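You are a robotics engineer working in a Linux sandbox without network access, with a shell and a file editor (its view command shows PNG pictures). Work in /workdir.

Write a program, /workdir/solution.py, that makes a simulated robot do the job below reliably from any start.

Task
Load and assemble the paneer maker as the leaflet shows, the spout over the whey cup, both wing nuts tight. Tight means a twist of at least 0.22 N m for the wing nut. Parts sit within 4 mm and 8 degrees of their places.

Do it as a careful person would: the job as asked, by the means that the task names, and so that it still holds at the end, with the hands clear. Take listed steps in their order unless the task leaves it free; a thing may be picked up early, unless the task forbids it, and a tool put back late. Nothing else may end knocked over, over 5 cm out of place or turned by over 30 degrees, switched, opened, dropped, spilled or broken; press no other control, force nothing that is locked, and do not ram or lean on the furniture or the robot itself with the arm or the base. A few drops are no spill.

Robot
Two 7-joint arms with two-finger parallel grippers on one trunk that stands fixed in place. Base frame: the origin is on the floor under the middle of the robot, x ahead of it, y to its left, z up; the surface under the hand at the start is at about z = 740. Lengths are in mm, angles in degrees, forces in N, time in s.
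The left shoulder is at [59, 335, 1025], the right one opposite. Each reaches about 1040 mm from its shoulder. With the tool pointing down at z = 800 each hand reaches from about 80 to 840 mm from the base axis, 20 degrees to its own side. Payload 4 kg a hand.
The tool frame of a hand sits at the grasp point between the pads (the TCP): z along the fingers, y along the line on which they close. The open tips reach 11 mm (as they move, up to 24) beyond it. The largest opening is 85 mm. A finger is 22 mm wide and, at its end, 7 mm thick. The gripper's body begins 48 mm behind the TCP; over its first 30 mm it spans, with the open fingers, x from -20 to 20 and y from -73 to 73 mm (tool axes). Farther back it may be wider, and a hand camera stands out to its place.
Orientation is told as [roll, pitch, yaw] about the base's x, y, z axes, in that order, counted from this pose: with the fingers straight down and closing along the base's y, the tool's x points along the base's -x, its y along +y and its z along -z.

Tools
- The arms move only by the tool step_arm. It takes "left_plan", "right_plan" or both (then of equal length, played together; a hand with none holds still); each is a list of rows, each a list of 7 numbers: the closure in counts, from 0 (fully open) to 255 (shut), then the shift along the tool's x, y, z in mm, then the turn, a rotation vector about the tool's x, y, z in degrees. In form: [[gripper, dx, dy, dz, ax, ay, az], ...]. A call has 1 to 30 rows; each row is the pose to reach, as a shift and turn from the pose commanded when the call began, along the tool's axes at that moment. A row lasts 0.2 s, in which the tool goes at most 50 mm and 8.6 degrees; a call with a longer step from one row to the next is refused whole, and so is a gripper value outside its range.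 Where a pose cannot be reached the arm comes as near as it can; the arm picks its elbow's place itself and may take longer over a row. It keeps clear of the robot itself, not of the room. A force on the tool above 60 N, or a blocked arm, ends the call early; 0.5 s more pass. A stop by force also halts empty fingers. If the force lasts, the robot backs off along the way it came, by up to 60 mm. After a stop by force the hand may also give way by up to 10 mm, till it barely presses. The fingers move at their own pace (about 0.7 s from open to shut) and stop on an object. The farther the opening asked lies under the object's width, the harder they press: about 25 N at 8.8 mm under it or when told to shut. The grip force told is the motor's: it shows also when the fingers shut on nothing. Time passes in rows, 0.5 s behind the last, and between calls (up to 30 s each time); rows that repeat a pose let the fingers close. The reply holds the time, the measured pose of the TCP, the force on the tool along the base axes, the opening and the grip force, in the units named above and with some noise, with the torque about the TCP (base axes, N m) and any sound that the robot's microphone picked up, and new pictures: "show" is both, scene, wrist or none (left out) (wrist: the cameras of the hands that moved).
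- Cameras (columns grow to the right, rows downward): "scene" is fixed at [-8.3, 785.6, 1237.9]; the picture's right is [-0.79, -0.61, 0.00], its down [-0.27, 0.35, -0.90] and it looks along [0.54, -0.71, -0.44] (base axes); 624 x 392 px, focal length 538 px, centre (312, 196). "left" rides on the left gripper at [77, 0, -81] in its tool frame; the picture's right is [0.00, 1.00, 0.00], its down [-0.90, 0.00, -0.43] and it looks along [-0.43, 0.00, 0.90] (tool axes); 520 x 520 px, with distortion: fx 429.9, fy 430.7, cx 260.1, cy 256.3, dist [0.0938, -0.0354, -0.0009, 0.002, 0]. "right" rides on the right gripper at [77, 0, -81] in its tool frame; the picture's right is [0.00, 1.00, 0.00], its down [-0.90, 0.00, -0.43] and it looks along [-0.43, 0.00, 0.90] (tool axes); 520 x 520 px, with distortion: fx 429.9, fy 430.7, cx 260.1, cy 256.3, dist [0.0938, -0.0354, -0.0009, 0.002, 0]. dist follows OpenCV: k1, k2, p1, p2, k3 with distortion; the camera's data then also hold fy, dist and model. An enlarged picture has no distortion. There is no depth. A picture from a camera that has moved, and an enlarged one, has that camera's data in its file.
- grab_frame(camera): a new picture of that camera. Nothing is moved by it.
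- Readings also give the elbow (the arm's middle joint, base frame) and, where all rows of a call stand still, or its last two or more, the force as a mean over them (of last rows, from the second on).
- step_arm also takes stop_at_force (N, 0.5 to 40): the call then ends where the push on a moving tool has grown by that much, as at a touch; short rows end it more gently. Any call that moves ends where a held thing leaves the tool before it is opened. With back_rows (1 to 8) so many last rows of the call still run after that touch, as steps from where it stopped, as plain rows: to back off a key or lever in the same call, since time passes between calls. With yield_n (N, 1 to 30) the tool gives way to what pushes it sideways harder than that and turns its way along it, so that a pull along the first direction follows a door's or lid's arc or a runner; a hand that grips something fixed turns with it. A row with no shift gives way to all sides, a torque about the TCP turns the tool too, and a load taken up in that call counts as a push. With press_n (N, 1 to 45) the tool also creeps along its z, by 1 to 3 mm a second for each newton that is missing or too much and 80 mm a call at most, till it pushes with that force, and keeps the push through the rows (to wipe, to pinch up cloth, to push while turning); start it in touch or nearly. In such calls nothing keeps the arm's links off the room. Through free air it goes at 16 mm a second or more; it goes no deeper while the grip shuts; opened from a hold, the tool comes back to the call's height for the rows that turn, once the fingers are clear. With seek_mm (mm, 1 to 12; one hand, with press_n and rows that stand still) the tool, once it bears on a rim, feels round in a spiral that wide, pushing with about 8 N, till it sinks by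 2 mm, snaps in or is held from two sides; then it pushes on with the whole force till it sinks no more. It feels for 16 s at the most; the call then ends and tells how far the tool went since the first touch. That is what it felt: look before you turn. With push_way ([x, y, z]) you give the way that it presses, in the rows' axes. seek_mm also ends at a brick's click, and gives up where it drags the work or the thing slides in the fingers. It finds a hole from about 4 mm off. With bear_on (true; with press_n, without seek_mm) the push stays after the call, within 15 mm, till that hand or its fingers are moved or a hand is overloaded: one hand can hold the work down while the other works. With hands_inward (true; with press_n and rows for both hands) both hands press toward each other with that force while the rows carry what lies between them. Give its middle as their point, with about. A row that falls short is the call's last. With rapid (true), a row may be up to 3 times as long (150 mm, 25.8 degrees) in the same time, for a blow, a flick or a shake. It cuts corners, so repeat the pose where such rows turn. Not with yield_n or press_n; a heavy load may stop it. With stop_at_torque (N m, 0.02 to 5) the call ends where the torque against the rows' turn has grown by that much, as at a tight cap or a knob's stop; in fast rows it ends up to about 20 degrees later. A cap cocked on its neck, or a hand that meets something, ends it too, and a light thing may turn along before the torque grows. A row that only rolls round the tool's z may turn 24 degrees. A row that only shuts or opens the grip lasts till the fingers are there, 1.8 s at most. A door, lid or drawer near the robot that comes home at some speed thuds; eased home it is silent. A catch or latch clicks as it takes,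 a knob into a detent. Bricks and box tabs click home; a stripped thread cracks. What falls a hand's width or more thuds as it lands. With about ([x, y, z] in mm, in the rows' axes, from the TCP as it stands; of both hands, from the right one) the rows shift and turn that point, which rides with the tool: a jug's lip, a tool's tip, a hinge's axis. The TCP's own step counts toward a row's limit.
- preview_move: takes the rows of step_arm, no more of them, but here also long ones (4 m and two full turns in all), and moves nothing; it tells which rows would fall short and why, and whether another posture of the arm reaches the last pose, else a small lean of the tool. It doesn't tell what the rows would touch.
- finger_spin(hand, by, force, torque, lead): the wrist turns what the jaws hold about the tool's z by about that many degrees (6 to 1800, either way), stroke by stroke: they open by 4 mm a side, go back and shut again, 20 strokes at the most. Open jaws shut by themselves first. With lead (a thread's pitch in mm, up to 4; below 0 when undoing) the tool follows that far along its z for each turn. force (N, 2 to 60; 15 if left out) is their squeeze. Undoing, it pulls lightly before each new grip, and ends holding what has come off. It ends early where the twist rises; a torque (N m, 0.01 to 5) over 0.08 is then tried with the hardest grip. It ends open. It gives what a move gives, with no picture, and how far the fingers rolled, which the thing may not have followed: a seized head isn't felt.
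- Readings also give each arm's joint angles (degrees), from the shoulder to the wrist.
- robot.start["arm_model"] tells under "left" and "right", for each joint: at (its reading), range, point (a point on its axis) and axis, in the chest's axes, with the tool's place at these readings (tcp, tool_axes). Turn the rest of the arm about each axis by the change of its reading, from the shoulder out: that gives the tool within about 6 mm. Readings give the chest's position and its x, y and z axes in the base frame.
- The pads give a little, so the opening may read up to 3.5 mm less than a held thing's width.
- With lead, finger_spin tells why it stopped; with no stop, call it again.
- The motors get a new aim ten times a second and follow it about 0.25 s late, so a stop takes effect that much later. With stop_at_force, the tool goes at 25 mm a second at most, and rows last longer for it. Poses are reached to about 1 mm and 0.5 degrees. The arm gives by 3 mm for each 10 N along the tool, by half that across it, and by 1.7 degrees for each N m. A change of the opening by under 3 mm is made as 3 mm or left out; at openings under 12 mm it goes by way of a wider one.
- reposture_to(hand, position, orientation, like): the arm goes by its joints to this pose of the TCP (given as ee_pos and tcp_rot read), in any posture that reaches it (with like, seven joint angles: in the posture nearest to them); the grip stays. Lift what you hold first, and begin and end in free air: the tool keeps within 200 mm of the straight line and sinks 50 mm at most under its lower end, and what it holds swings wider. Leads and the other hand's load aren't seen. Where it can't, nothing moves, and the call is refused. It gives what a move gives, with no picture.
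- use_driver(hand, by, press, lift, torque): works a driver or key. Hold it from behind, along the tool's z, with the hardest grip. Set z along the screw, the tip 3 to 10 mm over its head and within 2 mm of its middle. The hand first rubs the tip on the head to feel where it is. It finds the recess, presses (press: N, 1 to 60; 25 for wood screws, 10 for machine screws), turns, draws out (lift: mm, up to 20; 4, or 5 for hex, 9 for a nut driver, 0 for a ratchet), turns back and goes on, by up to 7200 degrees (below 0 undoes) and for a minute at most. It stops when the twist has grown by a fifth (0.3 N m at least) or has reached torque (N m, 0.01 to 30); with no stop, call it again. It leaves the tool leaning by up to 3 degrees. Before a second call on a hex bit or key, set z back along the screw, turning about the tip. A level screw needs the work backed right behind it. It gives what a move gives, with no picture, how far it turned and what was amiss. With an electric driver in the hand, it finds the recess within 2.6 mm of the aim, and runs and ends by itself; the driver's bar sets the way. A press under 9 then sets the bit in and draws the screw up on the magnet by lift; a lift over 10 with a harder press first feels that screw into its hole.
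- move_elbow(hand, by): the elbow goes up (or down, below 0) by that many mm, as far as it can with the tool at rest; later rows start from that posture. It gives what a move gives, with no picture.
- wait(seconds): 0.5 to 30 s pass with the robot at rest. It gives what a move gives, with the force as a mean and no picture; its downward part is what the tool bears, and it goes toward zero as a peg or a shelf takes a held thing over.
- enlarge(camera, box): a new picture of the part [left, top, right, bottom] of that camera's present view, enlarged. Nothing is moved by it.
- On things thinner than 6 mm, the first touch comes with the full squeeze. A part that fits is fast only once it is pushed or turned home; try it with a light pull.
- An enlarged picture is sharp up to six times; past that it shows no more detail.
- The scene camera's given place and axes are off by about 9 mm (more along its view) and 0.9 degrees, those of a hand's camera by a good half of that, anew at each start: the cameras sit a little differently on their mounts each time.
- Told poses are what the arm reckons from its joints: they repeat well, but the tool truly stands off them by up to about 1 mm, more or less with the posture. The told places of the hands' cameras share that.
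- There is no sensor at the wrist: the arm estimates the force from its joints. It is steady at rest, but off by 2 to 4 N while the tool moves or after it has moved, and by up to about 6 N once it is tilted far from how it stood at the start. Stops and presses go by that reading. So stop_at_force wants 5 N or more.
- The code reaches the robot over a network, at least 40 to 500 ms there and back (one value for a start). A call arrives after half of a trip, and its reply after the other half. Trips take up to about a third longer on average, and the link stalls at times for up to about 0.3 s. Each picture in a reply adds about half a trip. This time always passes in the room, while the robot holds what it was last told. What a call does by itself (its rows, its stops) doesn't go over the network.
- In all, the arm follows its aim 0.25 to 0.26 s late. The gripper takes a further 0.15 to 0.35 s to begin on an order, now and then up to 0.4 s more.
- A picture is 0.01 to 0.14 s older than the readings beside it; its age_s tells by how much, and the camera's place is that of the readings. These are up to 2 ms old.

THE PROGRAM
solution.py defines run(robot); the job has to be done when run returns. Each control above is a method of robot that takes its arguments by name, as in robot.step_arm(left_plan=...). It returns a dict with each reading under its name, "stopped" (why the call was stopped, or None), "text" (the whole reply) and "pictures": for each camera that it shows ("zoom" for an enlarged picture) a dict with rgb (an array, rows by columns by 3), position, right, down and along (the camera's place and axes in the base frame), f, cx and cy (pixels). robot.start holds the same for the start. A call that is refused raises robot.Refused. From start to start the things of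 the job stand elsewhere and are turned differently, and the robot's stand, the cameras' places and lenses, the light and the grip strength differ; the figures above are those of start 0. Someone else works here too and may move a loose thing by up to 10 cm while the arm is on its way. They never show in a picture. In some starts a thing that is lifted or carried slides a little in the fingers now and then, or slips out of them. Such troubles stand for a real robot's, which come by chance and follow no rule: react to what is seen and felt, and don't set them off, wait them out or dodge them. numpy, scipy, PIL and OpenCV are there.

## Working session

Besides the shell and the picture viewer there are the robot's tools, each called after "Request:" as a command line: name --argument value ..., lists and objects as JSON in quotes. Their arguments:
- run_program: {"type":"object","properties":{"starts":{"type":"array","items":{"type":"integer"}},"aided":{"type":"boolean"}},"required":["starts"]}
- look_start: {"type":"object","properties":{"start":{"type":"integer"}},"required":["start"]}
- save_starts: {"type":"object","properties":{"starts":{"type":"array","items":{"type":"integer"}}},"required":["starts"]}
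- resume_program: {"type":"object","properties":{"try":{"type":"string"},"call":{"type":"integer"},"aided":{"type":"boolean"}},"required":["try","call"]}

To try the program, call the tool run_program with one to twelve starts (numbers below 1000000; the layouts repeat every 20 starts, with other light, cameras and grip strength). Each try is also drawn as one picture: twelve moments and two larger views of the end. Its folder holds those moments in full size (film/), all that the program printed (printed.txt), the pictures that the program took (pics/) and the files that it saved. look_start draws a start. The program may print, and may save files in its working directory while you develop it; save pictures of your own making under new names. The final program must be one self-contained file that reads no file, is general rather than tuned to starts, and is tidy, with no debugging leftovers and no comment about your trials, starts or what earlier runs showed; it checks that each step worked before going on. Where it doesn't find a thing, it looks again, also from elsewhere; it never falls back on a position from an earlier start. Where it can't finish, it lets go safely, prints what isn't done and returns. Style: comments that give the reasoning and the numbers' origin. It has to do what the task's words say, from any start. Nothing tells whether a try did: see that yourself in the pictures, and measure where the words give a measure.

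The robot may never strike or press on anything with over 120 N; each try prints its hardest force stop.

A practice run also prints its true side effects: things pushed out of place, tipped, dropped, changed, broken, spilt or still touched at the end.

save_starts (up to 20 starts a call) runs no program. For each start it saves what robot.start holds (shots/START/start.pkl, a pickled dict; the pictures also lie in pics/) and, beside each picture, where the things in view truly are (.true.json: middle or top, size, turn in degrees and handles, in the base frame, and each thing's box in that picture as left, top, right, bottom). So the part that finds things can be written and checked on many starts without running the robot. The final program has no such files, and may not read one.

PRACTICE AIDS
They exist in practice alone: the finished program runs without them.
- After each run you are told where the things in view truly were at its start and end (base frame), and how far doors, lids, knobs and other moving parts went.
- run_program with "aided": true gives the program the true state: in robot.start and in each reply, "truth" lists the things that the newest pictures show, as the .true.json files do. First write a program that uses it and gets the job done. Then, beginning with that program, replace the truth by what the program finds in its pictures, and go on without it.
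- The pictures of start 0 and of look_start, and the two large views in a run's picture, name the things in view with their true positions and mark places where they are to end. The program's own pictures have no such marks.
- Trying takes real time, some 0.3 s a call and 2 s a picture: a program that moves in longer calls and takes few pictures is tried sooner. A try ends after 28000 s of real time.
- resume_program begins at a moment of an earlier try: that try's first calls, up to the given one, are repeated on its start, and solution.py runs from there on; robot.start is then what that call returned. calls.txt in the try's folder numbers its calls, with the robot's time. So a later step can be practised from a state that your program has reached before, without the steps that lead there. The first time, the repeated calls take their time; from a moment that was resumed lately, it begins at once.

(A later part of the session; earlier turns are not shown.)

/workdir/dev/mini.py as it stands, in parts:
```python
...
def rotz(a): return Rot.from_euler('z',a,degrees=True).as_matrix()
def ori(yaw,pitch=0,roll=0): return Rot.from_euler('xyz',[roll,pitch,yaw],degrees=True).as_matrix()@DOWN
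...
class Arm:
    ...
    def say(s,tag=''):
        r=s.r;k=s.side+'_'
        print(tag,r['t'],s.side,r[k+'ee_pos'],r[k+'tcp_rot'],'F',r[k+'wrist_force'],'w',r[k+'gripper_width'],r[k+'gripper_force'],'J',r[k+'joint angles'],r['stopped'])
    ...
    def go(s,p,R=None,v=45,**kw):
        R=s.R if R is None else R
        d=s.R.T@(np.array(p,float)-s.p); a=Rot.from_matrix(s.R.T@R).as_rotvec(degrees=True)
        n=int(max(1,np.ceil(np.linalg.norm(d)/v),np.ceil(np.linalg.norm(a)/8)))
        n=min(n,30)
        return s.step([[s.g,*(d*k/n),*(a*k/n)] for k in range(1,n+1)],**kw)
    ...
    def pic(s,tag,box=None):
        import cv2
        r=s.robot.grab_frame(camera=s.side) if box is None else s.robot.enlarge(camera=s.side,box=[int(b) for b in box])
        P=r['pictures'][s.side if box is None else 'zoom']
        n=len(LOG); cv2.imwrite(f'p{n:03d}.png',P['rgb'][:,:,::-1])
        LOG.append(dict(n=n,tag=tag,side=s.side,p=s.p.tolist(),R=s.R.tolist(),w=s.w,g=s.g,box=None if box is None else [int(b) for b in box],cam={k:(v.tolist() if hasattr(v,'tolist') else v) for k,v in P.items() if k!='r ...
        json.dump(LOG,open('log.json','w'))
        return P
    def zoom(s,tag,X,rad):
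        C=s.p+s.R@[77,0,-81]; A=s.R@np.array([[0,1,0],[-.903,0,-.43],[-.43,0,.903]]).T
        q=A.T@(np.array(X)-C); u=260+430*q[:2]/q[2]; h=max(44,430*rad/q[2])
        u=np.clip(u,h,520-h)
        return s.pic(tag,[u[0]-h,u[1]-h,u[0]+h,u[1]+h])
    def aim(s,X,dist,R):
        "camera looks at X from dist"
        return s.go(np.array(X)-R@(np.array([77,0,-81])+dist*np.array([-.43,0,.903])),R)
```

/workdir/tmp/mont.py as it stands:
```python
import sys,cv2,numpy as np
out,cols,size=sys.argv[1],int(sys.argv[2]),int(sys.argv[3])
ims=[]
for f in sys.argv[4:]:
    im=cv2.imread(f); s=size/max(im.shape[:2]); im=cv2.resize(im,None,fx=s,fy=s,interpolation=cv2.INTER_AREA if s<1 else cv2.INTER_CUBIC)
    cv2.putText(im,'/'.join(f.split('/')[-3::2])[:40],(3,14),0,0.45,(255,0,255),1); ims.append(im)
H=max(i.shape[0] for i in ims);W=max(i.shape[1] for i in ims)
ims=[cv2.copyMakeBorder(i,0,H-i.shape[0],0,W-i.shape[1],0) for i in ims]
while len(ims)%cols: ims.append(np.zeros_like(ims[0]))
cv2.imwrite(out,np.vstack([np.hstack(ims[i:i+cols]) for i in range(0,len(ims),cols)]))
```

```bash
cd /workdir; ls runs/003_start0; cut -c1-700 runs/003_start0/printed.txt | head -40; cd runs/003_start0; python3 ../../tmp/mont.py ../../tmp/m.png 4 480 pics/00[3579]_right.png pics/01[268]_right.png pics/02*_left.png pics/019_right.png pics/020_right.png; ls pics | tr '\n' ' '
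```

```text
calls.txt
film
film.png
log.json
p000.png
p001.png
p002.png
p003.png
p004.png
p005.png
p006.png
p007.png
p008.png
p009.png
p010.png
p011.png
p012.png
p013.png
p014.png
p015.png
p016.png
p017.png
p018.png
p019.png
p020.png
pics
printed.txt
solution.py
/workdir/runs/003_start0 ['.link', 'solution.py', 'printed.txt', 'pics'] 2
[{'name': 'paneer maker base', 'centre': [468.0, 32.0, 846.0], 'size': [210.0, 190.0, 212.0], 'yaw': 169.0, 'tilt': 0, 'foot_top_z': [740.0, 952.0]}, {'name': 'drip dish', 'centre': [606.0, 411.0, 759.0], 'size': [92.0, 114.0, 16.0], 'yaw': -40.0, 'tilt': 12, 'foot_top_z': [736.0, 781.0]}, {'name': 'whey cup', 'centre': [344.0, -166.0, 762.0], 'size': [41.0, 41.0, 25.0], 'yaw': 71.0, 'tilt': 0, 'foot_top_z': [750.0, 775.0]}, {'name': 'drain disc', 'centre': [378.0, 370.0, 754.0], 'size': [54.0, 54.0, 8.0], 'yaw': 103.0, 'tilt': 0, 'foot_top_z': [750.0, 758.0]}, {'name': 'cake of curd', 'centre': [474.0, 343.0, 758.0], 'size': [52.0, 52.0, 16.0], 'yaw': -72.0, 'tilt': 0, 'foot_top_z': [750.0,
dict_keys(['stopped', 'text', 'taken', 'truth', 'pictures']) taken
dict_keys(['stopped', 'text', '2.63 times; it has an f, cx and cy of its own', 'truth', 'pictures']) 2.63 times; it has an f, cx and cy of its own {'position': array([ 353.4,  162.3, 1167.9]), 'right': array([ 0.0017,  1.    , -0.0016]), 'down': array([ 9.029e-01, -8.000e-04,  4.299e-01]), 'along': array([ 0.4299, -0.0022, -0.9029]), 'f': 1128.6, 'cx': 415.4, 'cy': 534.7, 'age_s': 0.023, 'rgb': (520, 520, 3)}
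 3.7 left [429.7, 330.1, 1086.2] [-0.3, 0.2, 45.1] F [-0.1, -0.1, -1.1] w 85.2 0.0 J [-27.8, 10.2, -33.0, 89.6, 5.3, 81.7, 129.3] None
t: 3.7
left_ee_pos: [429.7, 330.1, 1086.2]
left_tcp_rot: [-0.3, 0.2, 45.1]
left_wrist_force: [-0.1, -0.1, -1.1]
left_ft_torque: [-0.03, -0.05, -0.07]
left_gripper_width: 85.2
left_gripper_force: 0.0
left_joint angles: [-27.8, 10.2, -33.0, 89.6, 5.3, 81.7, 129.3]
left_elbow: [120.1, 369.0, 1439.0]
right_ee_pos: [428.4, -167.5, 1055.7]
right_tcp_rot: [0.0, 0.0, 0.0]
right_wrist_force: [0.4, 0.7, -0.2]
right_ft_torque: [-0.09, 0.04, 0.02]
right_gripper_width: 85.2
right_gripper_force: 0.1
right_joint angles: [-9.4, 18.4, -45.2, 88.4, 13.2, 78.7, 143.1]
right_elbow: [186.1, -358.1, 1425.0]
left joints allow a turn about the tool's z of: [50.0, -310.0]
chest position: [-0.0, 0.1, 1024.8]
chest axes: [[1.0, 0.0001, 0.0], [-0.0001, 1.0, 0.0], [0.0, 0.0, 1.0]]
 5.8 right [389.5, 31.8, 1043.7] [-0.1, 0.0, 0.0] F [-0.4, -0.3, 1.7] w 85.2 0.0 J [23.0, 31.4, -43.6, 73.1, 21.2, 83.6, 115.5] None
 8.7 right [414.1, 87.5, 1044.1] [0.1, 0.0, -45.2] F [0.1, -0.1, 0.2] w 85.2 0.1 J [35.0, 36.9, -31.0, 59.5, 18.0, 87.7, 73.5] None
 11.8 right [467.1, 109.6, 1045.1] [-0.2, 0.0, -89.8] F [0.4, 1.4, 1.6] w 85.2 0.1 J [40.1, 44.2, -19.9, 42.8, 13.7, 94.7, 36.7] None
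 14.7 right [523.8, 87.0, 1043.5] [0.2, 0.0, -135.3] F [-0.6, 1.0, 1.2] w 85.2 0.0 J [39.0, 48.6, -10.8, 33.1, 8.4, 98.8, -0.2] None
 17.8 right [546.1, 31.5, 1045.0] [-0.4, 0.0, -179.7] F [-0.6, 1.3, 1.5] w 85.2 0.1 J [35.2, 43.9, -3.5, 41.5, 2.1, 94.4, -37.2] None
 20.8 right [522.3, -22.2, 1043.7] [0.1, 0.1, 134.9] F [0.0, 0.7, -0.4] w 85.2 0.0 J [36.4, 35.0, 5.8, 58.0, -3.2, 87.2, -76.5] None
 23.9 right [468.2, -46.5, 1044.1] [-0.1, -0.1, 89.9] F [-0.7, 1.9, 3.1] w 85.2 0.1 J [44.1, 26.3, 15.6, 73.2, -6.9, 81.3, -119.1] None
60 26.6 right [468.5, -46.2, 1043.8] [-0.1, 0.0, 90.2] F [-1.2, 1.0, 3.5] w 65.3 0.0 J [44.0, 26.4, 15.5, 73.1, -6.9, 81.3, -118.9] None
100 29.2 right [468.5, -46.1, 1043.8] [-0.1, 0.0, 90.2] F [-1.2, 1.0, 3.6] w 52.0 0.0 J [44.0, 26.4, 15.5, 73.1, -6.9, 81.3, -118.9] None
140 31.7 right [468.5, -46.1, 1043.8] [-0.1, 0.0, 90.2] F [-1.2, 1.0, 3.6] w 38.1 0.0 J [44.0, 26.4, 15.5, 73.1, -6.9, 81.3, -118.9] None
180 34.3 right [468.5, -46.2, 1043.8] [-0.1, 0.0, 90.2] F [-1.3, 1.0, 3.6] w 25.2 0.1 J [44.0, 26.4, 15.5, 73.1, -6.9, 81.3, -118.9] None
200 36.9 right [468.5, -46.1, 1043.8] [-0.1, 0.0, 90.2] F [-1.2, 1.1, 3.6] w 18.0 0.0 J [44.0, 26.4, 15.5, 73.1, -6.9, 81.3, -118.9] None
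230 39.5 right [468.5, -46.2, 1043.8] [-0.1, 0.0, 90.2] F [-1.2, 1.0, 3.7] w 8.3 0.0 J [44.0, 26.4, 15.5, 73.1, -6.9, 81.3, -118.9] None
255 42.1 right [468.5, -46.2, 1043.8] [-0.1, 0.0, 90.2] F [-1.2, 1.1, 3.7] w 0.0 17.6 J [44.0, 26.4, 15.5, 73.1, -6.9, 81.3, -118.9] None
0 45.3 right [468.5, -46.2, 1043.8] [-0.1, 0.0, 90.2] F [-1.3, 1.1, 3.6] w 85.2 0.0 J [44.0, 26.4, 15.5, 73.1, -6.9, 81.3, -118.9] None
000_left.json 000_left.png 000_right.json 000_right.png 000_scene.json 000_scene.png 001_left.json 001_left.png 002_zoom.json 002_zoom.png 006_right.json 006_right.png 008_right.json 008_right.png 011_right.json 011_right.png 013_right.json 013_right.png 016_right.json 016_right.png 018_right.json 018_right.png 021_right.json 021_right.png 023_right.json 023_right.png 026_right.json 026_right.png 028_right.json 028_right.png 031_right.json 031_right.png 033_right.json 033_right.png 036_right.json 036_right.png 038_right.json 038_right.png 041_right.json 041_right.png 045_right.json 045_right.png 047_right.json 047_right.png 050_right.json 050_right.png 052_left.json 052_left.png 055_left.json 055_left.png 057_left.json 057_left.png [ WARN:0@0.007] global loadsave.cpp:275 findDecoder imread_('pics/00[3579]_right.png'): can't open/read file: check file path/integrity
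Traceback (most recent call last):
  File "/workdir/runs/003_start0/../../tmp/mont.py", line 5, in <module>
    im=cv2.imread(f); s=size/max(im.shape[:2]); im=cv2.resize(im,None,fx=s,fy=s,interpolation=cv2.INTER_AREA if s<1 else cv2.INTER_CUBIC)
                                 ^^^^^^^^
AttributeError: 'NoneType' object has no attribute 'shape'
```

```bash
cd /workdir/runs/003_start0; python3 ../../tmp/mont.py ../../tmp/m.png 3 520 p000.png p002.png p009.png p013.png p015.png p019.png
```

```text
(no output)
```

View /workdir/tmp/m.png

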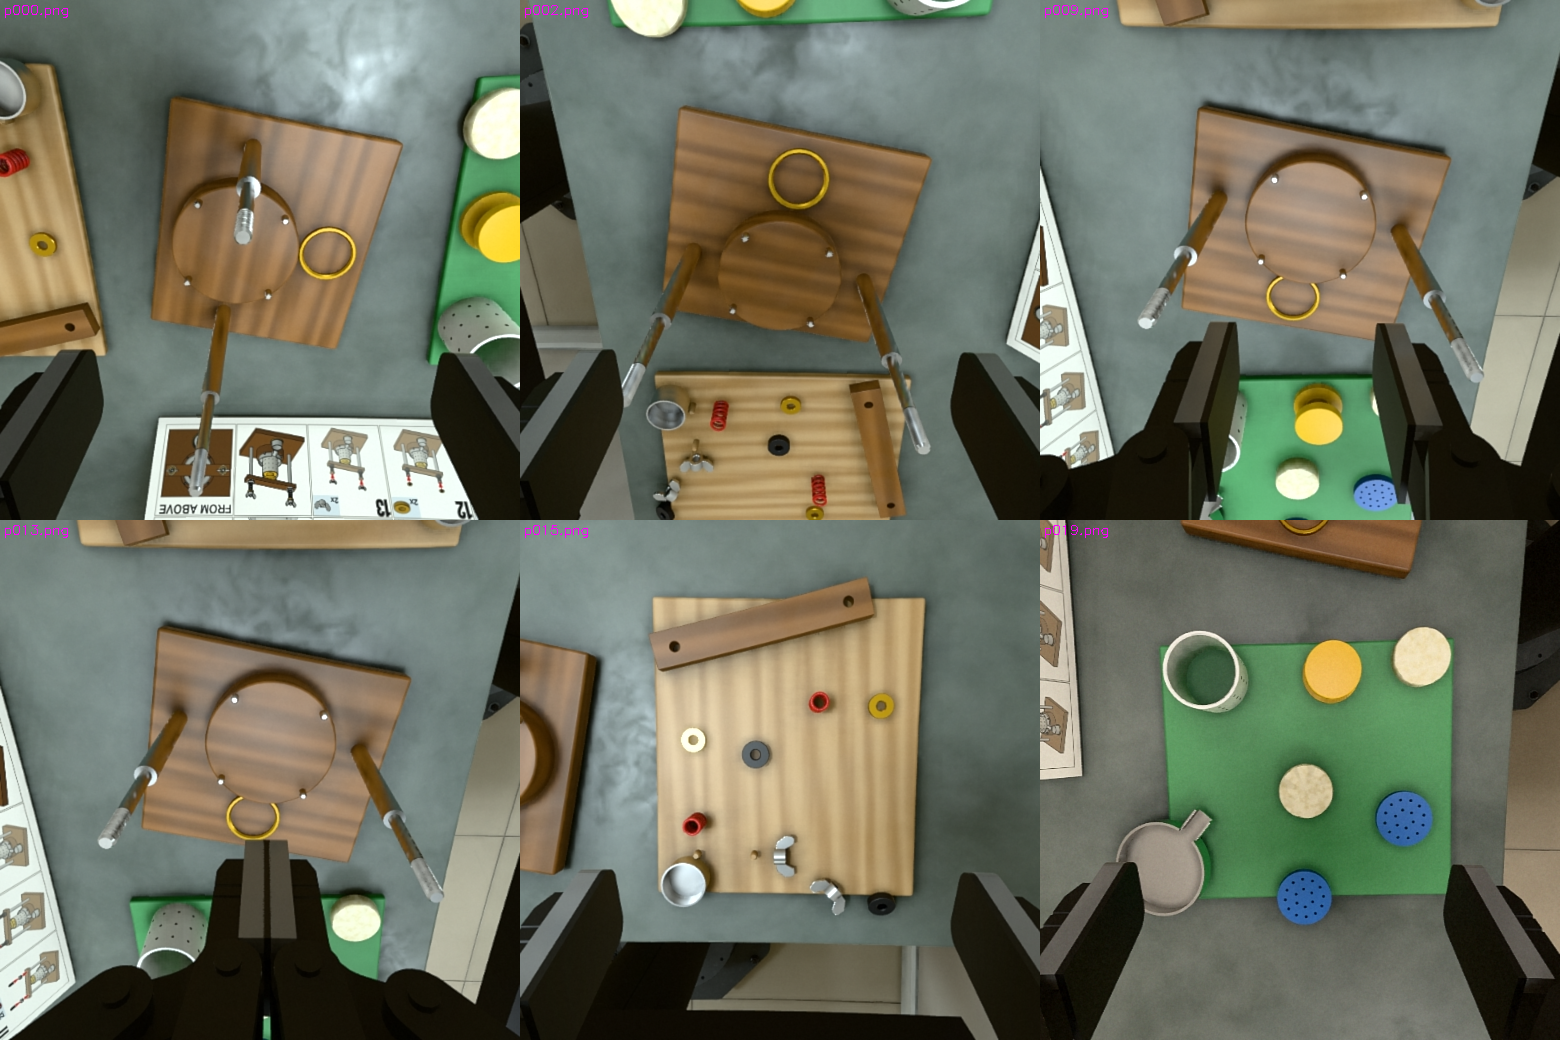

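```bash
cd /workdir; python3 -c "
import json
L=json.load(open('runs/003_start0/log.json'))
for n in (0,15,19): print(n,[(t['name'],t['centre'],t['yaw'],t['tilt']) for t in L[n]['truth']])
"
python3 -c "
import cv2,numpy as np
ims=[cv2.imread(f'shots/{i}/pics/000_right.png')[:380,:400] for i in range(20)]
cv2.imwrite('tmp/m.png',np.vstack([np.hstack(ims[i*5:i*5+5]) for i in range(4)]))
import pickle
for i in range(20):
    d=pickle.load(open(f'shots/{i}/start.pkl','rb')); print(i,d['left_ee_pos'],d['right_ee_pos'],d['left_tcp_rot'],d['left_joint angles'],d['chest position'],d['pictures']['left']['f'],d['pictures']['right']['f'],d['pictures']['left']['dist'][:2],d['pictures']['left']['rgb'].shape, (d['pictures']['left']['position']-d['left_ee_pos']).round(0),d['pictures']['left']['along'][0])
"
```

```text
0 [('paneer maker base', [468.0, 32.0, 846.0], 169.0, 0), ('drip dish', [606.0, 411.0, 759.0], -40.0, 12), ('whey cup', [344.0, -166.0, 762.0], 71.0, 0), ('drain disc', [378.0, 370.0, 754.0], 103.0, 0), ('cake of curd', [474.0, 343.0, 758.0], -72.0, 0), ('drain disc', [474.0, 450.0, 754.0], -84.0, 0), ('cake of curd', [369.0, 218.0, 758.0], 9.0, 0), ('cheese hoop', [561.0, 238.0, 781.0], 23.0, 0), ('follower', [451.0, 232.0, 768.0], 13.0, 0), ('press bar', [580.0, -236.0, 757.0], -76.0, 0), ('press spring', [399.0, -175.0, 765.0], 130.0, 0), ('thick washer', [477.0, -172.0, 752.0], 149.0, 0), ('spring seat', [464.0, -231.0, 754.0], -19.0, 0), ('press spring', [512.0, -289.0, 765.0], 164.0, 0), ('thick washer', [510.0, -348.0, 752.0], -173.0, 0), ('wing nut', [330.0, -303.0, 758.0], -135.0, 90)]
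15 [('paneer maker base', [468.0, 32.0, 846.0], 169.0, 0), ('drip dish', [606.0, 411.0, 759.0], -40.0, 12), ('whey cup', [344.0, -166.0, 762.0], 71.0, 0), ('drain disc', [378.0, 370.0, 754.0], 103.0, 0), ('cake of curd', [474.0, 343.0, 758.0], -72.0, 0), ('drain disc', [474.0, 450.0, 754.0], -84.0, 0), ('cake of curd', [369.0, 218.0, 758.0], 9.0, 0), ('cheese hoop', [561.0, 238.0, 781.0], 23.0, 0), ('follower', [451.0, 232.0, 768.0], 13.0, 0), ('press bar', [580.0, -236.0, 757.0], -76.0, 0), ('spring seat', [319.0, -354.0, 750.0], 89.0, 31), ('press spring', [399.0, -175.0, 765.0], 130.0, 0), ('thick washer', [477.0, -172.0, 752.0], 149.0, 0), ('spring seat', [464.0, -231.0, 754.0], -19.0, 0), ('press spring', [512.0, -289.0, 765.0], 164.0, 0), ('thick washer', [510.0, -348.0, 752.0], -173.0, 0)]
19 [('paneer maker base', [468.0, 32.0, 846.0], 169.0, 0), ('drip dish', [606.0, 411.0, 759.0], -40.0, 12), ('whey cup', [344.0, -166.0, 762.0], 71.0, 0), ('drain disc', [378.0, 370.0, 754.0], 103.0, 0), ('cake of curd', [474.0, 343.0, 758.0], -72.0, 0), ('drain disc', [474.0, 450.0, 754.0], -84.0, 0), ('cake of curd', [369.0, 218.0, 758.0], 9.0, 0), ('cheese hoop', [561.0, 238.0, 781.0], 23.0, 0), ('follower', [451.0, 232.0, 768.0], 13.0, 0), ('press bar', [580.0, -236.0, 757.0], -76.0, 0), ('spring seat', [319.0, -354.0, 750.0], 89.0, 31), ('press spring', [399.0, -175.0, 765.0], 130.0, 0), ('thick washer', [477.0, -172.0, 752.0], 149.0, 0), ('spring seat', [464.0, -231.0, 754.0], -19.0, 0), ('press spring', [512.0, -289.0, 765.0], 164.0, 0), ('thick washer', [510.0, -348.0, 752.0], -173.0, 0)]
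0 [429.9, 161.5, 1085.9] [428.4, -167.5, 1055.8] [0.0, 0.1, -0.1] [-8.9, 18.5, -46.6, 83.0, 13.3, 84.3, 142.5] [-0.0, 0.1, 1024.8] 429.9 429.9 [ 0.0938 -0.0354] (520, 520, 3) [-77.   1.  82.] 0.4299
1 [449.0, 306.5, 1090.0] [443.8, -120.4, 1081.0] [0.0, 0.0, 0.0] [-19.0, 12.6, -28.3, 85.7, 6.0, 83.2, 170.5] [-0.0, -0.1, 1024.8] 429.9 429.9 [ 0.0938 -0.0354] (520, 520, 3) [-78.   0.  82.] 0.4294
2 [442.5, 126.7, 1054.2] [461.0, -288.1, 1086.9] [0.1, -0.2, 0.0] [4.2, 20.7, -34.4, 83.4, 11.9, 79.4, 141.0] [0.1, 0.0, 1024.7] 429.9 429.9 [ 0.0938 -0.0354] (520, 520, 3) [-77.   0.  82.] 0.4332
3 [436.1, 148.3, 1067.1] [414.9, -198.5, 1075.8] [0.0, 0.0, 0.1] [-3.6, 19.4, -41.4, 84.1, 12.9, 81.2, 141.8] [-0.1, 0.1, 1024.8] 429.9 429.9 [ 0.0938 -0.0354] (520, 520, 3) [-78.   0.  82.] 0.4313
4 [432.1, 330.9, 1061.8] [443.7, -120.0, 1094.1] [-0.1, -0.2, 0.1] [122.1, -41.9, 76.9, 95.5, 40.7, 94.4, 134.4] [-0.1, -0.0, 1024.9] 429.9 429.9 [ 0.0938 -0.0354] (520, 520, 3) [-78.   0.  82.] 0.4336
5 [435.6, 149.2, 1069.3] [409.2, -209.5, 1081.5] [0.0, 0.1, 0.1] [8.3, 16.4, -23.5, 84.3, 6.5, 80.8, 148.0] [-0.1, -0.1, 1024.9] 429.9 429.9 [ 0.0938 -0.0354] (520, 520, 3) [-76.  -0.  82.] 0.4292
6 [448.1, 104.0, 1076.2] [464.1, -282.3, 1102.6] [0.0, 0.0, 0.1] [11.9, 21.4, -27.5, 77.0, 9.7, 84.0, 141.1] [-0.2, -0.0, 1024.7] 429.9 429.9 [ 0.0938 -0.0354] (520, 520, 3) [-78.   0.  82.] 0.4306
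7 [480.0, 255.0, 1066.1] [524.9, -141.0, 1034.8] [0.0, 0.0, 0.1] [-7.2, 17.9, -24.1, 83.0, 7.3, 80.6, 163.0] [0.1, -0.1, 1025.0] 429.9 429.9 [ 0.0938 -0.0354] (520, 520, 3) [-77.   0.  82.] 0.4299
8 [426.9, 170.2, 1071.2] [442.6, -125.0, 1082.6] [0.0, 0.0, -0.1] [-5.7, 16.1, -38.8, 86.7, 10.2, 80.7, 146.4] [0.1, 0.0, 1024.7] 429.9 429.9 [ 0.0938 -0.0354] (520, 520, 3) [-78.  -0.  82.] 0.4325
9 [454.1, 75.2, 1054.9] [468.9, -274.5, 1089.8] [-0.1, -0.1, 0.1] [21.2, 23.3, -17.9, 76.6, 7.1, 81.0, 141.0] [-0.0, 0.1, 1024.7] 429.9 429.9 [ 0.0938 -0.0354] (520, 520, 3) [-78.   0.  82.] 0.4311
10 [422.6, 179.2, 1073.0] [434.7, -152.0, 1096.9] [0.0, 0.1, -0.1] [-1.0, 13.8, -30.1, 87.7, 6.9, 80.5, 150.5] [-0.0, -0.2, 1024.9] 429.9 429.9 [ 0.0938 -0.0354] (520, 520, 3) [-76.  -0.  82.] 0.4296
11 [500.3, 212.2, 1054.7] [425.0, -176.5, 1098.9] [0.0, 0.0, 0.1] [-12.7, 26.1, -43.9, 78.7, 17.9, 82.2, 149.3] [-0.1, 0.0, 1024.8] 429.9 429.9 [ 0.0938 -0.0354] (520, 520, 3) [-78.   0.  82.] 0.4315
12 [426.2, 172.8, 1098.4] [435.6, -147.9, 1071.2] [0.0, 0.0, 0.0] [3.0, 13.6, -26.3, 82.8, 6.0, 85.1, 150.8] [0.0, 0.0, 1024.9] 429.9 429.9 [ 0.0938 -0.0354] (520, 520, 3) [-77.   0.  82.] 0.4292
13 [421.9, 182.1, 1101.4] [537.1, -324.1, 992.8] [0.0, 0.0, 0.0] [-5.8, 13.7, -36.4, 83.4, 8.1, 85.5, 149.6] [-0.1, 0.0, 1024.9] 429.9 429.9 [ 0.0938 -0.0354] (520, 520, 3) [-76.  -0.  82.] 0.431
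14 [492.8, 228.2, 1048.9] [437.8, -140.1, 1059.2] [-0.2, 0.0, 0.0] [-11.9, 23.2, -37.5, 81.8, 13.9, 79.6, 154.1] [0.1, 0.1, 1024.8] 429.9 429.9 [ 0.0938 -0.0354] (520, 520, 3) [-76.   0.  82.] 0.4315
15 [504.3, 202.2, 1050.9] [522.8, -148.5, 997.4] [0.0, 0.0, 0.1] [-12.4, 28.0, -46.6, 77.8, 20.1, 82.6, 146.6] [0.1, 0.0, 1024.7] 429.9 429.9 [ 0.0938 -0.0354] (520, 520, 3) [-77.   0.  81.] 0.4315
16 [507.2, 323.6, 1046.4] [513.5, -176.9, 1046.5] [0.0, -0.1, 0.1] [-39.5, 36.2, -72.9, 81.3, 34.5, 87.1, 148.4] [0.0, -0.0, 1024.8] 429.9 429.9 [ 0.0938 -0.0354] (520, 520, 3) [-77.   1.  82.] 0.4308
17 [443.8, 120.4, 1048.9] [487.5, -240.3, 1023.8] [0.0, 0.0, 0.1] [9.6, 20.3, -27.2, 83.5, 9.3, 78.4, 142.7] [-0.0, -0.0, 1024.7] 429.9 429.9 [ 0.0938 -0.0354] (520, 520, 3) [-76.  -0.  82.] 0.4307
18 [424.2, 177.0, 1065.1] [472.1, -269.6, 1009.4] [0.0, 0.0, 0.0] [-16.5, 19.1, -53.9, 88.2, 15.6, 80.6, 141.5] [0.1, -0.1, 1024.8] 429.9 429.9 [ 0.0938 -0.0354] (520, 520, 3) [-78.   1.  82.] 0.431
19 [447.6, 106.0, 1049.4] [479.4, -254.7, 1066.1] [-0.1, 0.0, 0.1] [6.0, 23.3, -36.0, 81.2, 13.6, 79.9, 137.7] [-0.1, 0.0, 1024.9] 429.9 429.9 [ 0.0938 -0.0354] (520, 520, 3) [-75.  -0.  80.] 0.43
```

View /workdir/tmp/m.png

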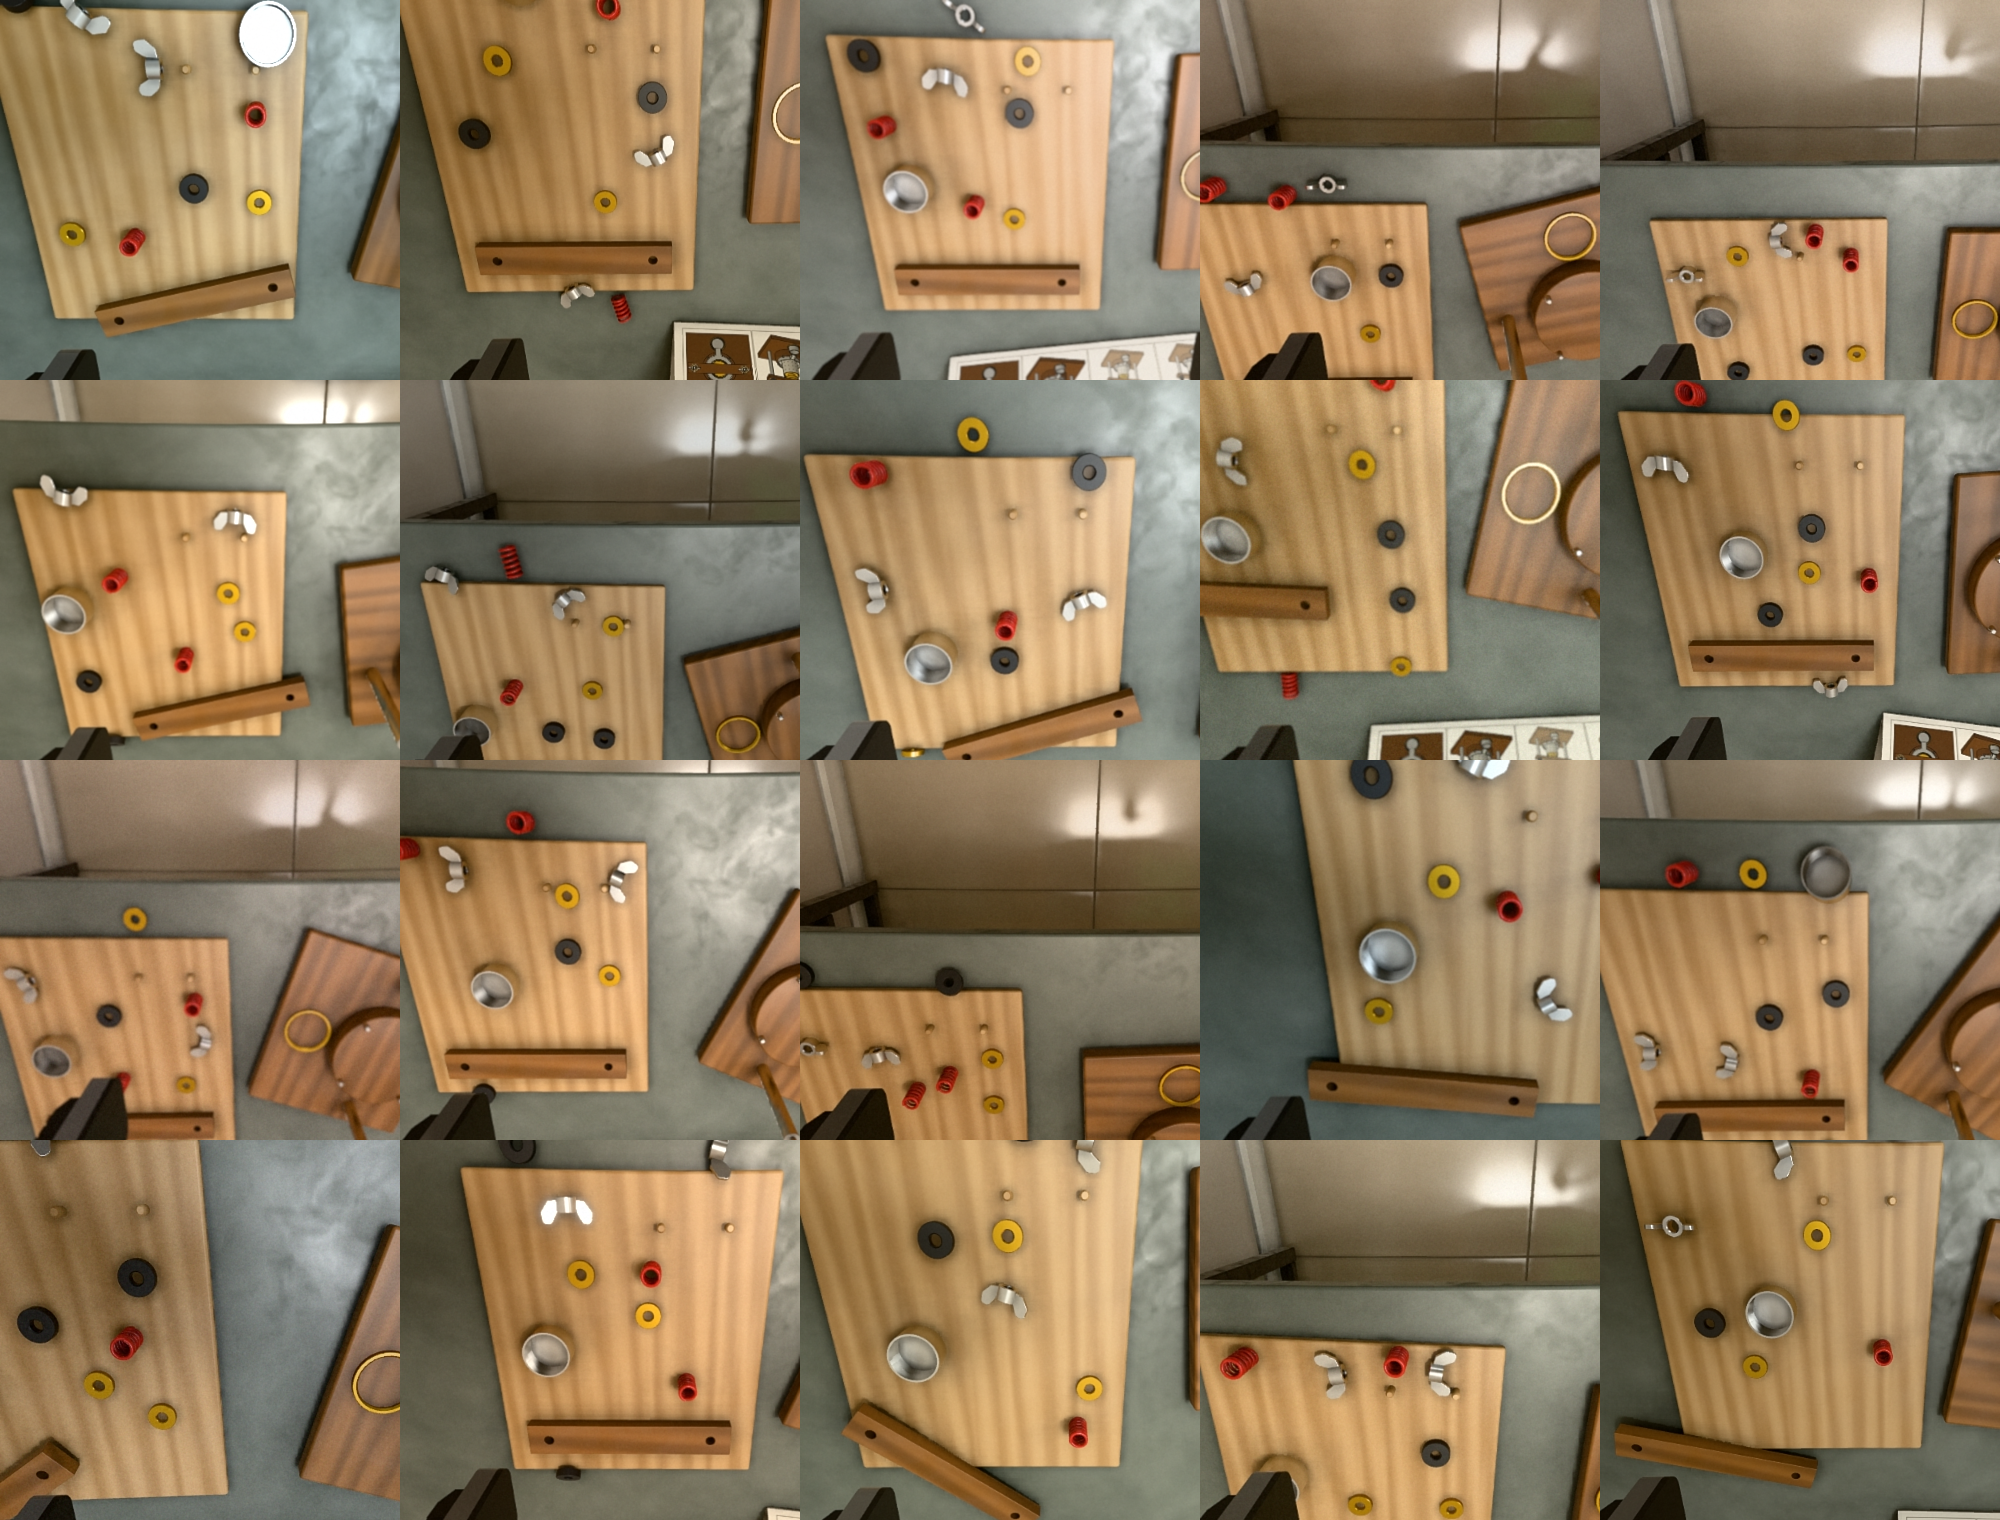

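```bash
cd /workdir; cat dev/mini.py > solution.py; cat >> solution.py <<'E'
def run(robot):
    L=Arm(robot,'left');R=Arm(robot,'right')
    R.go([380,-400,1100]);
    for A,sg in ((L,1),(R,-1)):
        for roll in (20,100,180,260,340):
            A.go([570,140,1080],ori(0,-45)@rotz(-sg*roll));A.say();A.pic('cal')
        A.go([570,140,1080],ori(0,-45)@rotz(-sg*260))
        for p,o in (([700,140,1120],ori(0,-30)),([520,140,1060],ori(0,-70)),([600,300,1080],ori(-35,-55)),([600,-20,1080],ori(35,-55)),([450,140,1200],ori(0,-60))):
            A.go(p,o@rotz(180));A.say();A.pic('cal')
        A.go([400,sg*400,1100],ori(180));A.say()
    # hand shape
    L.go([400,300,1000],ori(127));L.say()
    for yaw in (127,217):
        L.go([400,300,1000],ori(yaw));L.say();r=robot.enlarge(camera='scene',box=[200,0,440,200])
    for n,X,rad in (('dish',[606,411,759],75),('disc',[378,370,754],34),('cake',[474,343,758],34),('hoop',[561,238,781],52),('follower',[451,232,768],40)):
        for o in (ori(180,20),ori(270,-25)):
            L.go([*L.p[:2],1020]);L.aim(X,260,o);L.say(n);L.zoom(n,X,rad)
    L.go([400,400,1100],ori(180))
    R.go([430,-300,1050],ori(180))
    for n,X,rad in (('cup',[344,-166,762],30),('spring',[399,-175,765],22),('seat',[464,-231,754],18),('washer',[510,-348,752],18),('nut',[366,-258,758],26),('bar',[580,-236,757],110)):
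        for o in (ori(180,22),ori(90,-25)):
            R.aim(X,230,o);R.say(n);R.zoom(n,X,rad)
    R.go([430,-300,1080],ori(90))
    for X in ([385,22,935],[385,22,870],[542,-8,935]):
        for o in (ori(90,-45),ori(130,-20)):
            R.aim(X,260,o);R.say('post');R.zoom('post',X,32)
    R.go([430,-200,1080],ori(90))
    for o in (ori(90,-35),ori(180,20),ori(270,-20)):
        R.aim([468,32,790],420,o);R.say('base');R.pic('base');R.zoom('ped',[468,32,785],85)
E
```

```text
(no output)
```

Request:
run_program --starts '[0]'

```text
start 0: the program ran to its end; ended at 261 s after 129 calls; force stops 0; side effects: none; picture: runs/004_start0/film.png
truly, at the start (base frame, mm): paneer maker base middle [468.0, 32.0, 846.0], turned 169.0 degrees; drip dish middle [606.0, 411.0, 759.0], turned -40.0 degrees; whey cup middle [344.0, -166.0, 762.0], turned 71.0 degrees; drain disc middle [378.0, 370.0, 754.0], turned 103.0 degrees; cake of curd middle [474.0, 343.0, 758.0], turned -72.0 degrees; drain disc middle [474.0, 450.0, 754.0], turned -84.0 degrees; cake of curd middle [369.0, 218.0, 758.0], turned 9.0 degrees; cheese hoop middle [561.0, 238.0, 781.0], turned 23.0 degrees; follower middle [451.0, 232.0, 768.0], turned 13.0 degrees; press bar middle [580.0, -236.0, 757.0], turned -76.0 degrees; spring seat middle [319.0, -354.0, 750.0], turned 89.0 degrees; press spring middle [399.0, -175.0, 765.0], turned 130.0 degrees; thick washer middle [477.0, -172.0, 752.0], turned 149.0 degrees; spring seat middle [464.0, -231.0, 754.0], turned -19.0 degrees; press spring middle [512.0, -289.0, 765.0], turned 164.0 degrees; thick washer middle [510.0, -348.0, 752.0], turned -173.0 degrees
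truly, at the end (base frame, mm): paneer maker base middle [468.0, 32.0, 846.0], turned 169.0 degrees; drip dish middle [606.0, 411.0, 759.0], turned -40.0 degrees; whey cup middle [344.0, -166.0, 762.0], turned 71.0 degrees; drain disc middle [378.0, 370.0, 754.0], turned 103.0 degrees; cake of curd middle [474.0, 343.0, 758.0], turned -72.0 degrees; drain disc middle [474.0, 450.0, 754.0], turned -84.0 degrees; cake of curd middle [369.0, 218.0, 758.0], turned 9.0 degrees; cheese hoop middle [561.0, 238.0, 781.0], turned 23.0 degrees; follower middle [451.0, 232.0, 768.0], turned 13.0 degrees; press bar middle [580.0, -236.0, 757.0], turned -76.0 degrees; spring seat middle [319.0, -354.0, 750.0], turned 89.0 degrees; press spring middle [399.0, -175.0, 765.0], turned 130.0 degrees; thick washer middle [477.0, -172.0, 752.0], turned 149.0 degrees; spring seat middle [464.0, -231.0, 754.0], turned -19.0 degrees; press spring middle [512.0, -289.0, 765.0], turned 164.0 degrees; thick washer middle [510.0, -348.0, 752.0], turned -173.0 degrees
5.5, 110.7, -117.4, -175.2] None
seat 203.0 right [436.8, -231.1, 880.1] [0.2, 21.8, -179.6] F [0.4, 2.7, 2.6] w 85.2 0.0 J [74.4, 70.6, 113.6, 133.6, 100.4, -83.0, -114.9] None
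seat 207.1 right [457.5, -290.8, 862.9] [-6.6, -17.3, 108.5] F [0.8, 1.2, 0.8] w 85.2 0.0 J [38.5, 77.4, 106.5, 114.0, 103.5, -117.4, -175.3] None
washer 211.1 right [483.3, -347.7, 877.6] [-0.1, 22.0, -179.9] F [-1.2, 1.9, 1.4] w 85.2 0.1 J [50.6, 66.2, 106.1, 129.2, 96.4, -83.6, -96.9] None
washer 215.6 right [502.7, -411.1, 860.2] [-5.4, -18.2, 105.3] F [0.8, 0.8, 1.4] w 85.2 0.0 J [19.7, 77.2, 101.0, 98.7, 100.8, -117.3, -175.4] None
nut 220.1 right [352.9, -269.6, 882.9] [-2.4, 19.2, 173.5] F [1.1, 1.0, 2.1] w 85.2 0.0 J [56.5, 86.3, 144.7, 145.0, 119.3, -117.3, -93.4] None
nut 224.3 right [366.2, -331.1, 863.7] [0.1, -25.2, 89.8] F [-0.1, 2.3, 0.7] w 85.2 0.0 J [29.0, 64.6, 97.4, 126.2, 117.9, -105.8, -173.2] None
bar 228.7 right [553.1, -235.4, 882.7] [0.3, 22.2, -179.6] F [-0.3, -0.7, 0.9] w 85.2 0.1 J [62.9, 71.8, 104.1, 114.8, 94.3, -81.7, -123.9] None
bar 232.3 right [567.6, -277.9, 871.8] [-10.0, -5.0, 129.7] F [0.1, 1.3, 1.7] w 85.2 0.1 J [40.9, 76.7, 104.0, 95.9, 95.2, -108.2, -175.1] None
post 235.5 right [563.2, -275.0, 875.1] [-9.6, -5.4, 129.2] F [0.7, 0.2, 1.5] w 85.2 0.0 J [40.6, 79.3, 107.9, 96.0, 93.5, -112.7, -175.5] None
post 237.5 right [557.3, -268.1, 881.1] [-9.6, -5.9, 129.7] F [0.5, 1.9, 2.3] w 85.2 0.0 J [41.1, 79.7, 109.6, 96.4, 93.5, -114.9, -175.2] None
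post 239.5 right [553.4, -265.5, 882.2] [-9.6, -6.4, 129.7] F [-0.4, -0.8, 3.6] w 85.2 0.0 J [40.9, 81.0, 111.3, 96.8, 92.6, -117.3, -174.9] None
post 241.4 right [552.0, -263.7, 883.4] [-9.6, -6.4, 129.7] F [1.2, -0.1, 2.4] w 85.2 0.1 J [41.2, 80.8, 111.4, 96.9, 92.8, -117.4, -175.0] None
post 243.4 right [552.0, -263.8, 883.3] [-9.6, -6.4, 129.7] F [1.2, -0.1, 2.5] w 85.2 0.0 J [41.2, 80.8, 111.4, 96.9, 92.8, -117.4, -175.0] None
post 245.5 right [552.0, -263.8, 883.3] [-9.6, -6.4, 129.7] F [1.2, -0.1, 2.5] w 85.2 0.0 J [41.2, 80.8, 111.4, 96.9, 92.8, -117.4, -175.0] None
base 248.6 right [550.8, -263.4, 884.4] [-9.6, -6.4, 129.2] F [0.1, -0.1, 0.5] w 85.2 0.1 J [41.4, 80.7, 111.5, 97.1, 93.1, -117.3, -175.4] None
base 253.9 right [463.8, 30.9, 1106.4] [0.1, 19.8, -179.9] F [0.6, 1.1, 2.2] w 85.2 0.1 J [82.6, 66.5, 130.0, 73.0, 104.6, -113.2, -175.4] None
base 259.4 right [465.3, 147.9, 1064.8] [8.0, -3.5, -127.9] F [0.3, -0.7, 2.2] w 85.2 0.1 J [59.2, 57.9, 57.1, 12.7, 137.8, -117.2, -171.1] None
```

```bash
cd /workdir/runs/004_start0; sed -E 's/ F \[[^]]*\] w [0-9. ]+//' printed.txt | head -40; ls p0*.png | wc -l; python3 ../../tmp/mont.py ../../tmp/m.png 5 380 p02*.png p03*.png
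```

```text
 5.0 left [570.1, 139.8, 1080.3] [-19.2, -41.5, 27.7]J [11.9, 10.7, -24.7, 106.8, 53.5, 35.9, 87.7] None
 8.9 left [570.1, 139.6, 1079.9] [-44.8, 6.9, 96.8]J [20.4, 9.8, -14.7, 107.3, 51.2, 33.9, 10.0] None
 12.9 left [569.6, 140.1, 1079.5] [-0.3, 45.0, 179.8]J [28.9, 9.4, -4.8, 107.4, 48.1, 32.9, -67.7] None
 16.9 left [570.4, 140.3, 1080.0] [44.4, 6.7, -97.1]J [37.2, 9.0, 5.3, 107.6, 43.9, 31.1, -144.1] None
 21.1 left [569.7, 140.3, 1080.5] [18.9, -41.4, -27.3]J [93.2, 20.3, 79.5, 109.0, -10.9, 24.3, -174.0] None
 28.1 left [700.6, 140.1, 1121.1] [0.2, 30.3, -179.9]J [29.2, 29.4, 15.1, 61.8, 1.6, 60.7, -18.3] None
 33.1 left [518.9, 139.3, 1060.1] [-0.3, 69.9, 179.8]J [78.4, 13.8, 35.7, 137.1, 120.9, 43.6, -156.4] None
 40.7 left [600.9, 301.1, 1079.7] [0.4, 55.0, 145.4]J [-65.5, 24.4, -62.2, 110.1, 135.0, -24.1, -95.3] None
 45.2 left [599.0, -20.4, 1080.1] [0.1, 55.0, -144.8]J [51.2, 44.3, -11.1, 59.1, 62.6, 87.5, -103.9] None
 48.4 left [450.2, 139.9, 1199.9] [-0.4, 60.3, 179.4]J [40.2, -10.6, -13.4, 115.9, 61.5, 50.1, -85.5] None
 52.0 left [400.6, 400.2, 1100.3] [0.3, -0.3, 179.9]J [39.1, 6.2, 58.1, 92.6, -5.5, 84.5, 19.6] None
 55.7 right [570.8, 140.5, 1077.1] [18.2, -41.6, -27.1]J [39.4, 41.8, -39.7, 64.9, 70.8, 74.1, 74.6] None
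 59.6 right [570.5, 139.5, 1080.0] [44.7, 7.4, -97.0]J [42.1, 39.2, -32.0, 66.4, 65.7, 69.4, -4.6] None
 63.5 right [570.2, 139.9, 1080.1] [0.2, 44.8, -179.9]J [46.8, 37.8, -22.4, 65.6, 59.1, 66.5, -81.6] None
 67.4 right [569.7, 139.2, 1080.1] [-44.8, 7.1, 97.2]J [52.5, 36.1, -10.9, 66.9, 52.2, 61.9, -159.3] None
 71.9 right [569.8, 140.2, 1079.9] [-18.7, -41.8, 27.2]J [90.7, 66.9, 106.2, 68.5, -61.5, 68.9, -175.3] None
 79.2 right [678.9, 139.1, 1112.7] [-8.9, 31.2, 165.8]J [47.2, 60.4, 71.6, 2.2, -49.3, 93.5, -50.4] None
 86.9 right [520.3, 139.9, 1060.2] [-1.3, 70.1, 178.5]J [94.3, 41.5, 40.1, 92.3, 65.7, 41.7, -117.2] None
 90.1 right [564.8, 228.0, 1070.9] [-2.4, 61.5, 158.6]J [74.1, 63.7, 25.8, 26.4, 38.1, 83.7, -85.3] None
 95.2 right [599.4, -19.0, 1080.1] [0.6, 55.2, -144.5]J [30.4, 14.8, 4.8, 108.8, 99.9, -8.1, -95.4] None
 103.2 right [477.3, 110.3, 1178.6] [0.5, 58.8, -173.1]J [96.4, 81.4, 145.7, 87.6, 94.7, -86.8, -175.1] None
 108.2 right [399.8, -399.0, 1098.8] [0.1, 0.2, 179.7]J [51.2, 37.5, 112.3, 93.5, 145.0, -100.3, -121.4] None
 110.6 left [399.4, 300.3, 998.5] [-0.2, -0.6, 127.0]J [42.9, 8.8, 43.6, 108.4, -6.0, 65.5, 55.8] None
 111.7 left [400.1, 299.8, 1001.0] [-0.2, 0.5, 127.2]J [42.7, 8.1, 43.6, 108.6, -6.5, 65.2, 56.1] None
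 115.9 left [400.1, 299.8, 999.7] [0.1, 0.1, -143.0]J [55.9, 10.9, 60.5, 108.7, -10.4, 66.1, -28.6] None
dish 120.2 left [585.3, 411.6, 913.9] [0.0, 19.2, -179.7]J [-2.1, 26.3, 12.5, 102.8, -17.2, 33.7, 25.0] None
dish 126.5 left [606.9, 507.9, 882.6] [0.1, -25.0, -90.4]J [-19.1, 54.1, 24.8, 59.2, -39.5, 88.0, -44.7] None
disc 132.7 left [358.0, 368.6, 910.2] [0.2, 20.2, -179.9]J [0.4, -0.6, 12.5, 141.7, -12.4, 19.6, 23.0] None
disc 138.8 left [378.3, 467.1, 878.2] [-0.2, -24.8, -90.2]J [-21.0, 30.7, 27.0, 109.3, -32.8, 66.7, -23.3] None
cake 145.1 left [454.9, 342.8, 915.0] [0.5, 20.1, -179.9]J [2.3, 10.5, 6.4, 127.3, -7.6, 22.5, 10.3] None
cake 151.0 left [474.5, 439.2, 882.1] [0.0, -25.1, -89.7]J [-15.8, 36.1, 22.5, 96.7, -35.6, 69.9, -35.6] None
hoop 157.5 left [541.1, 237.9, 936.8] [0.0, 19.7, -180.0]J [19.2, 19.3, 7.3, 108.7, 3.5, 33.0, -15.3] None
hoop 163.3 left [562.3, 334.4, 905.7] [-0.1, -25.2, -89.9]J [-4.2, 38.3, 18.5, 86.0, -37.2, 71.3, -53.5] None
follower 170.1 left [430.6, 231.4, 923.8] [0.1, 20.2, 180.0]J [26.4, 8.5, 7.1, 127.6, 13.0, 25.3, -30.4] None
follower 176.1 left [453.1, 329.2, 892.8] [-0.1, -24.8, -90.3]J [-2.6, 28.3, 21.9, 108.6, -37.9, 61.9, -43.3] None
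cup 186.0 right [316.5, -165.0, 888.4] [-0.2, 21.7, -180.0]J [98.5, 77.0, 130.9, 142.5, 113.7, -89.0, -128.2] None
cup 190.4 right [341.5, -240.7, 867.1] [-0.2, -25.1, 90.3]J [44.2, 73.2, 110.8, 134.5, 118.1, -117.4, -175.3] None
spring 194.8 right [375.0, -173.8, 891.7] [0.3, 21.8, -179.9]J [91.4, 72.1, 120.8, 136.5, 107.7, -82.8, -127.7] None
spring 199.1 right [392.8, -239.2, 872.7] [-5.7, -18.8, 105.1]J [48.3, 75.4, 111.5, 125.5, 110.7, -117.4, -175.2] None
seat 203.0 right [436.8, -231.1, 880.1] [0.2, 21.8, -179.6]J [74.4, 70.6, 113.6, 133.6, 100.4, -83.0, -114.9] None
54
```

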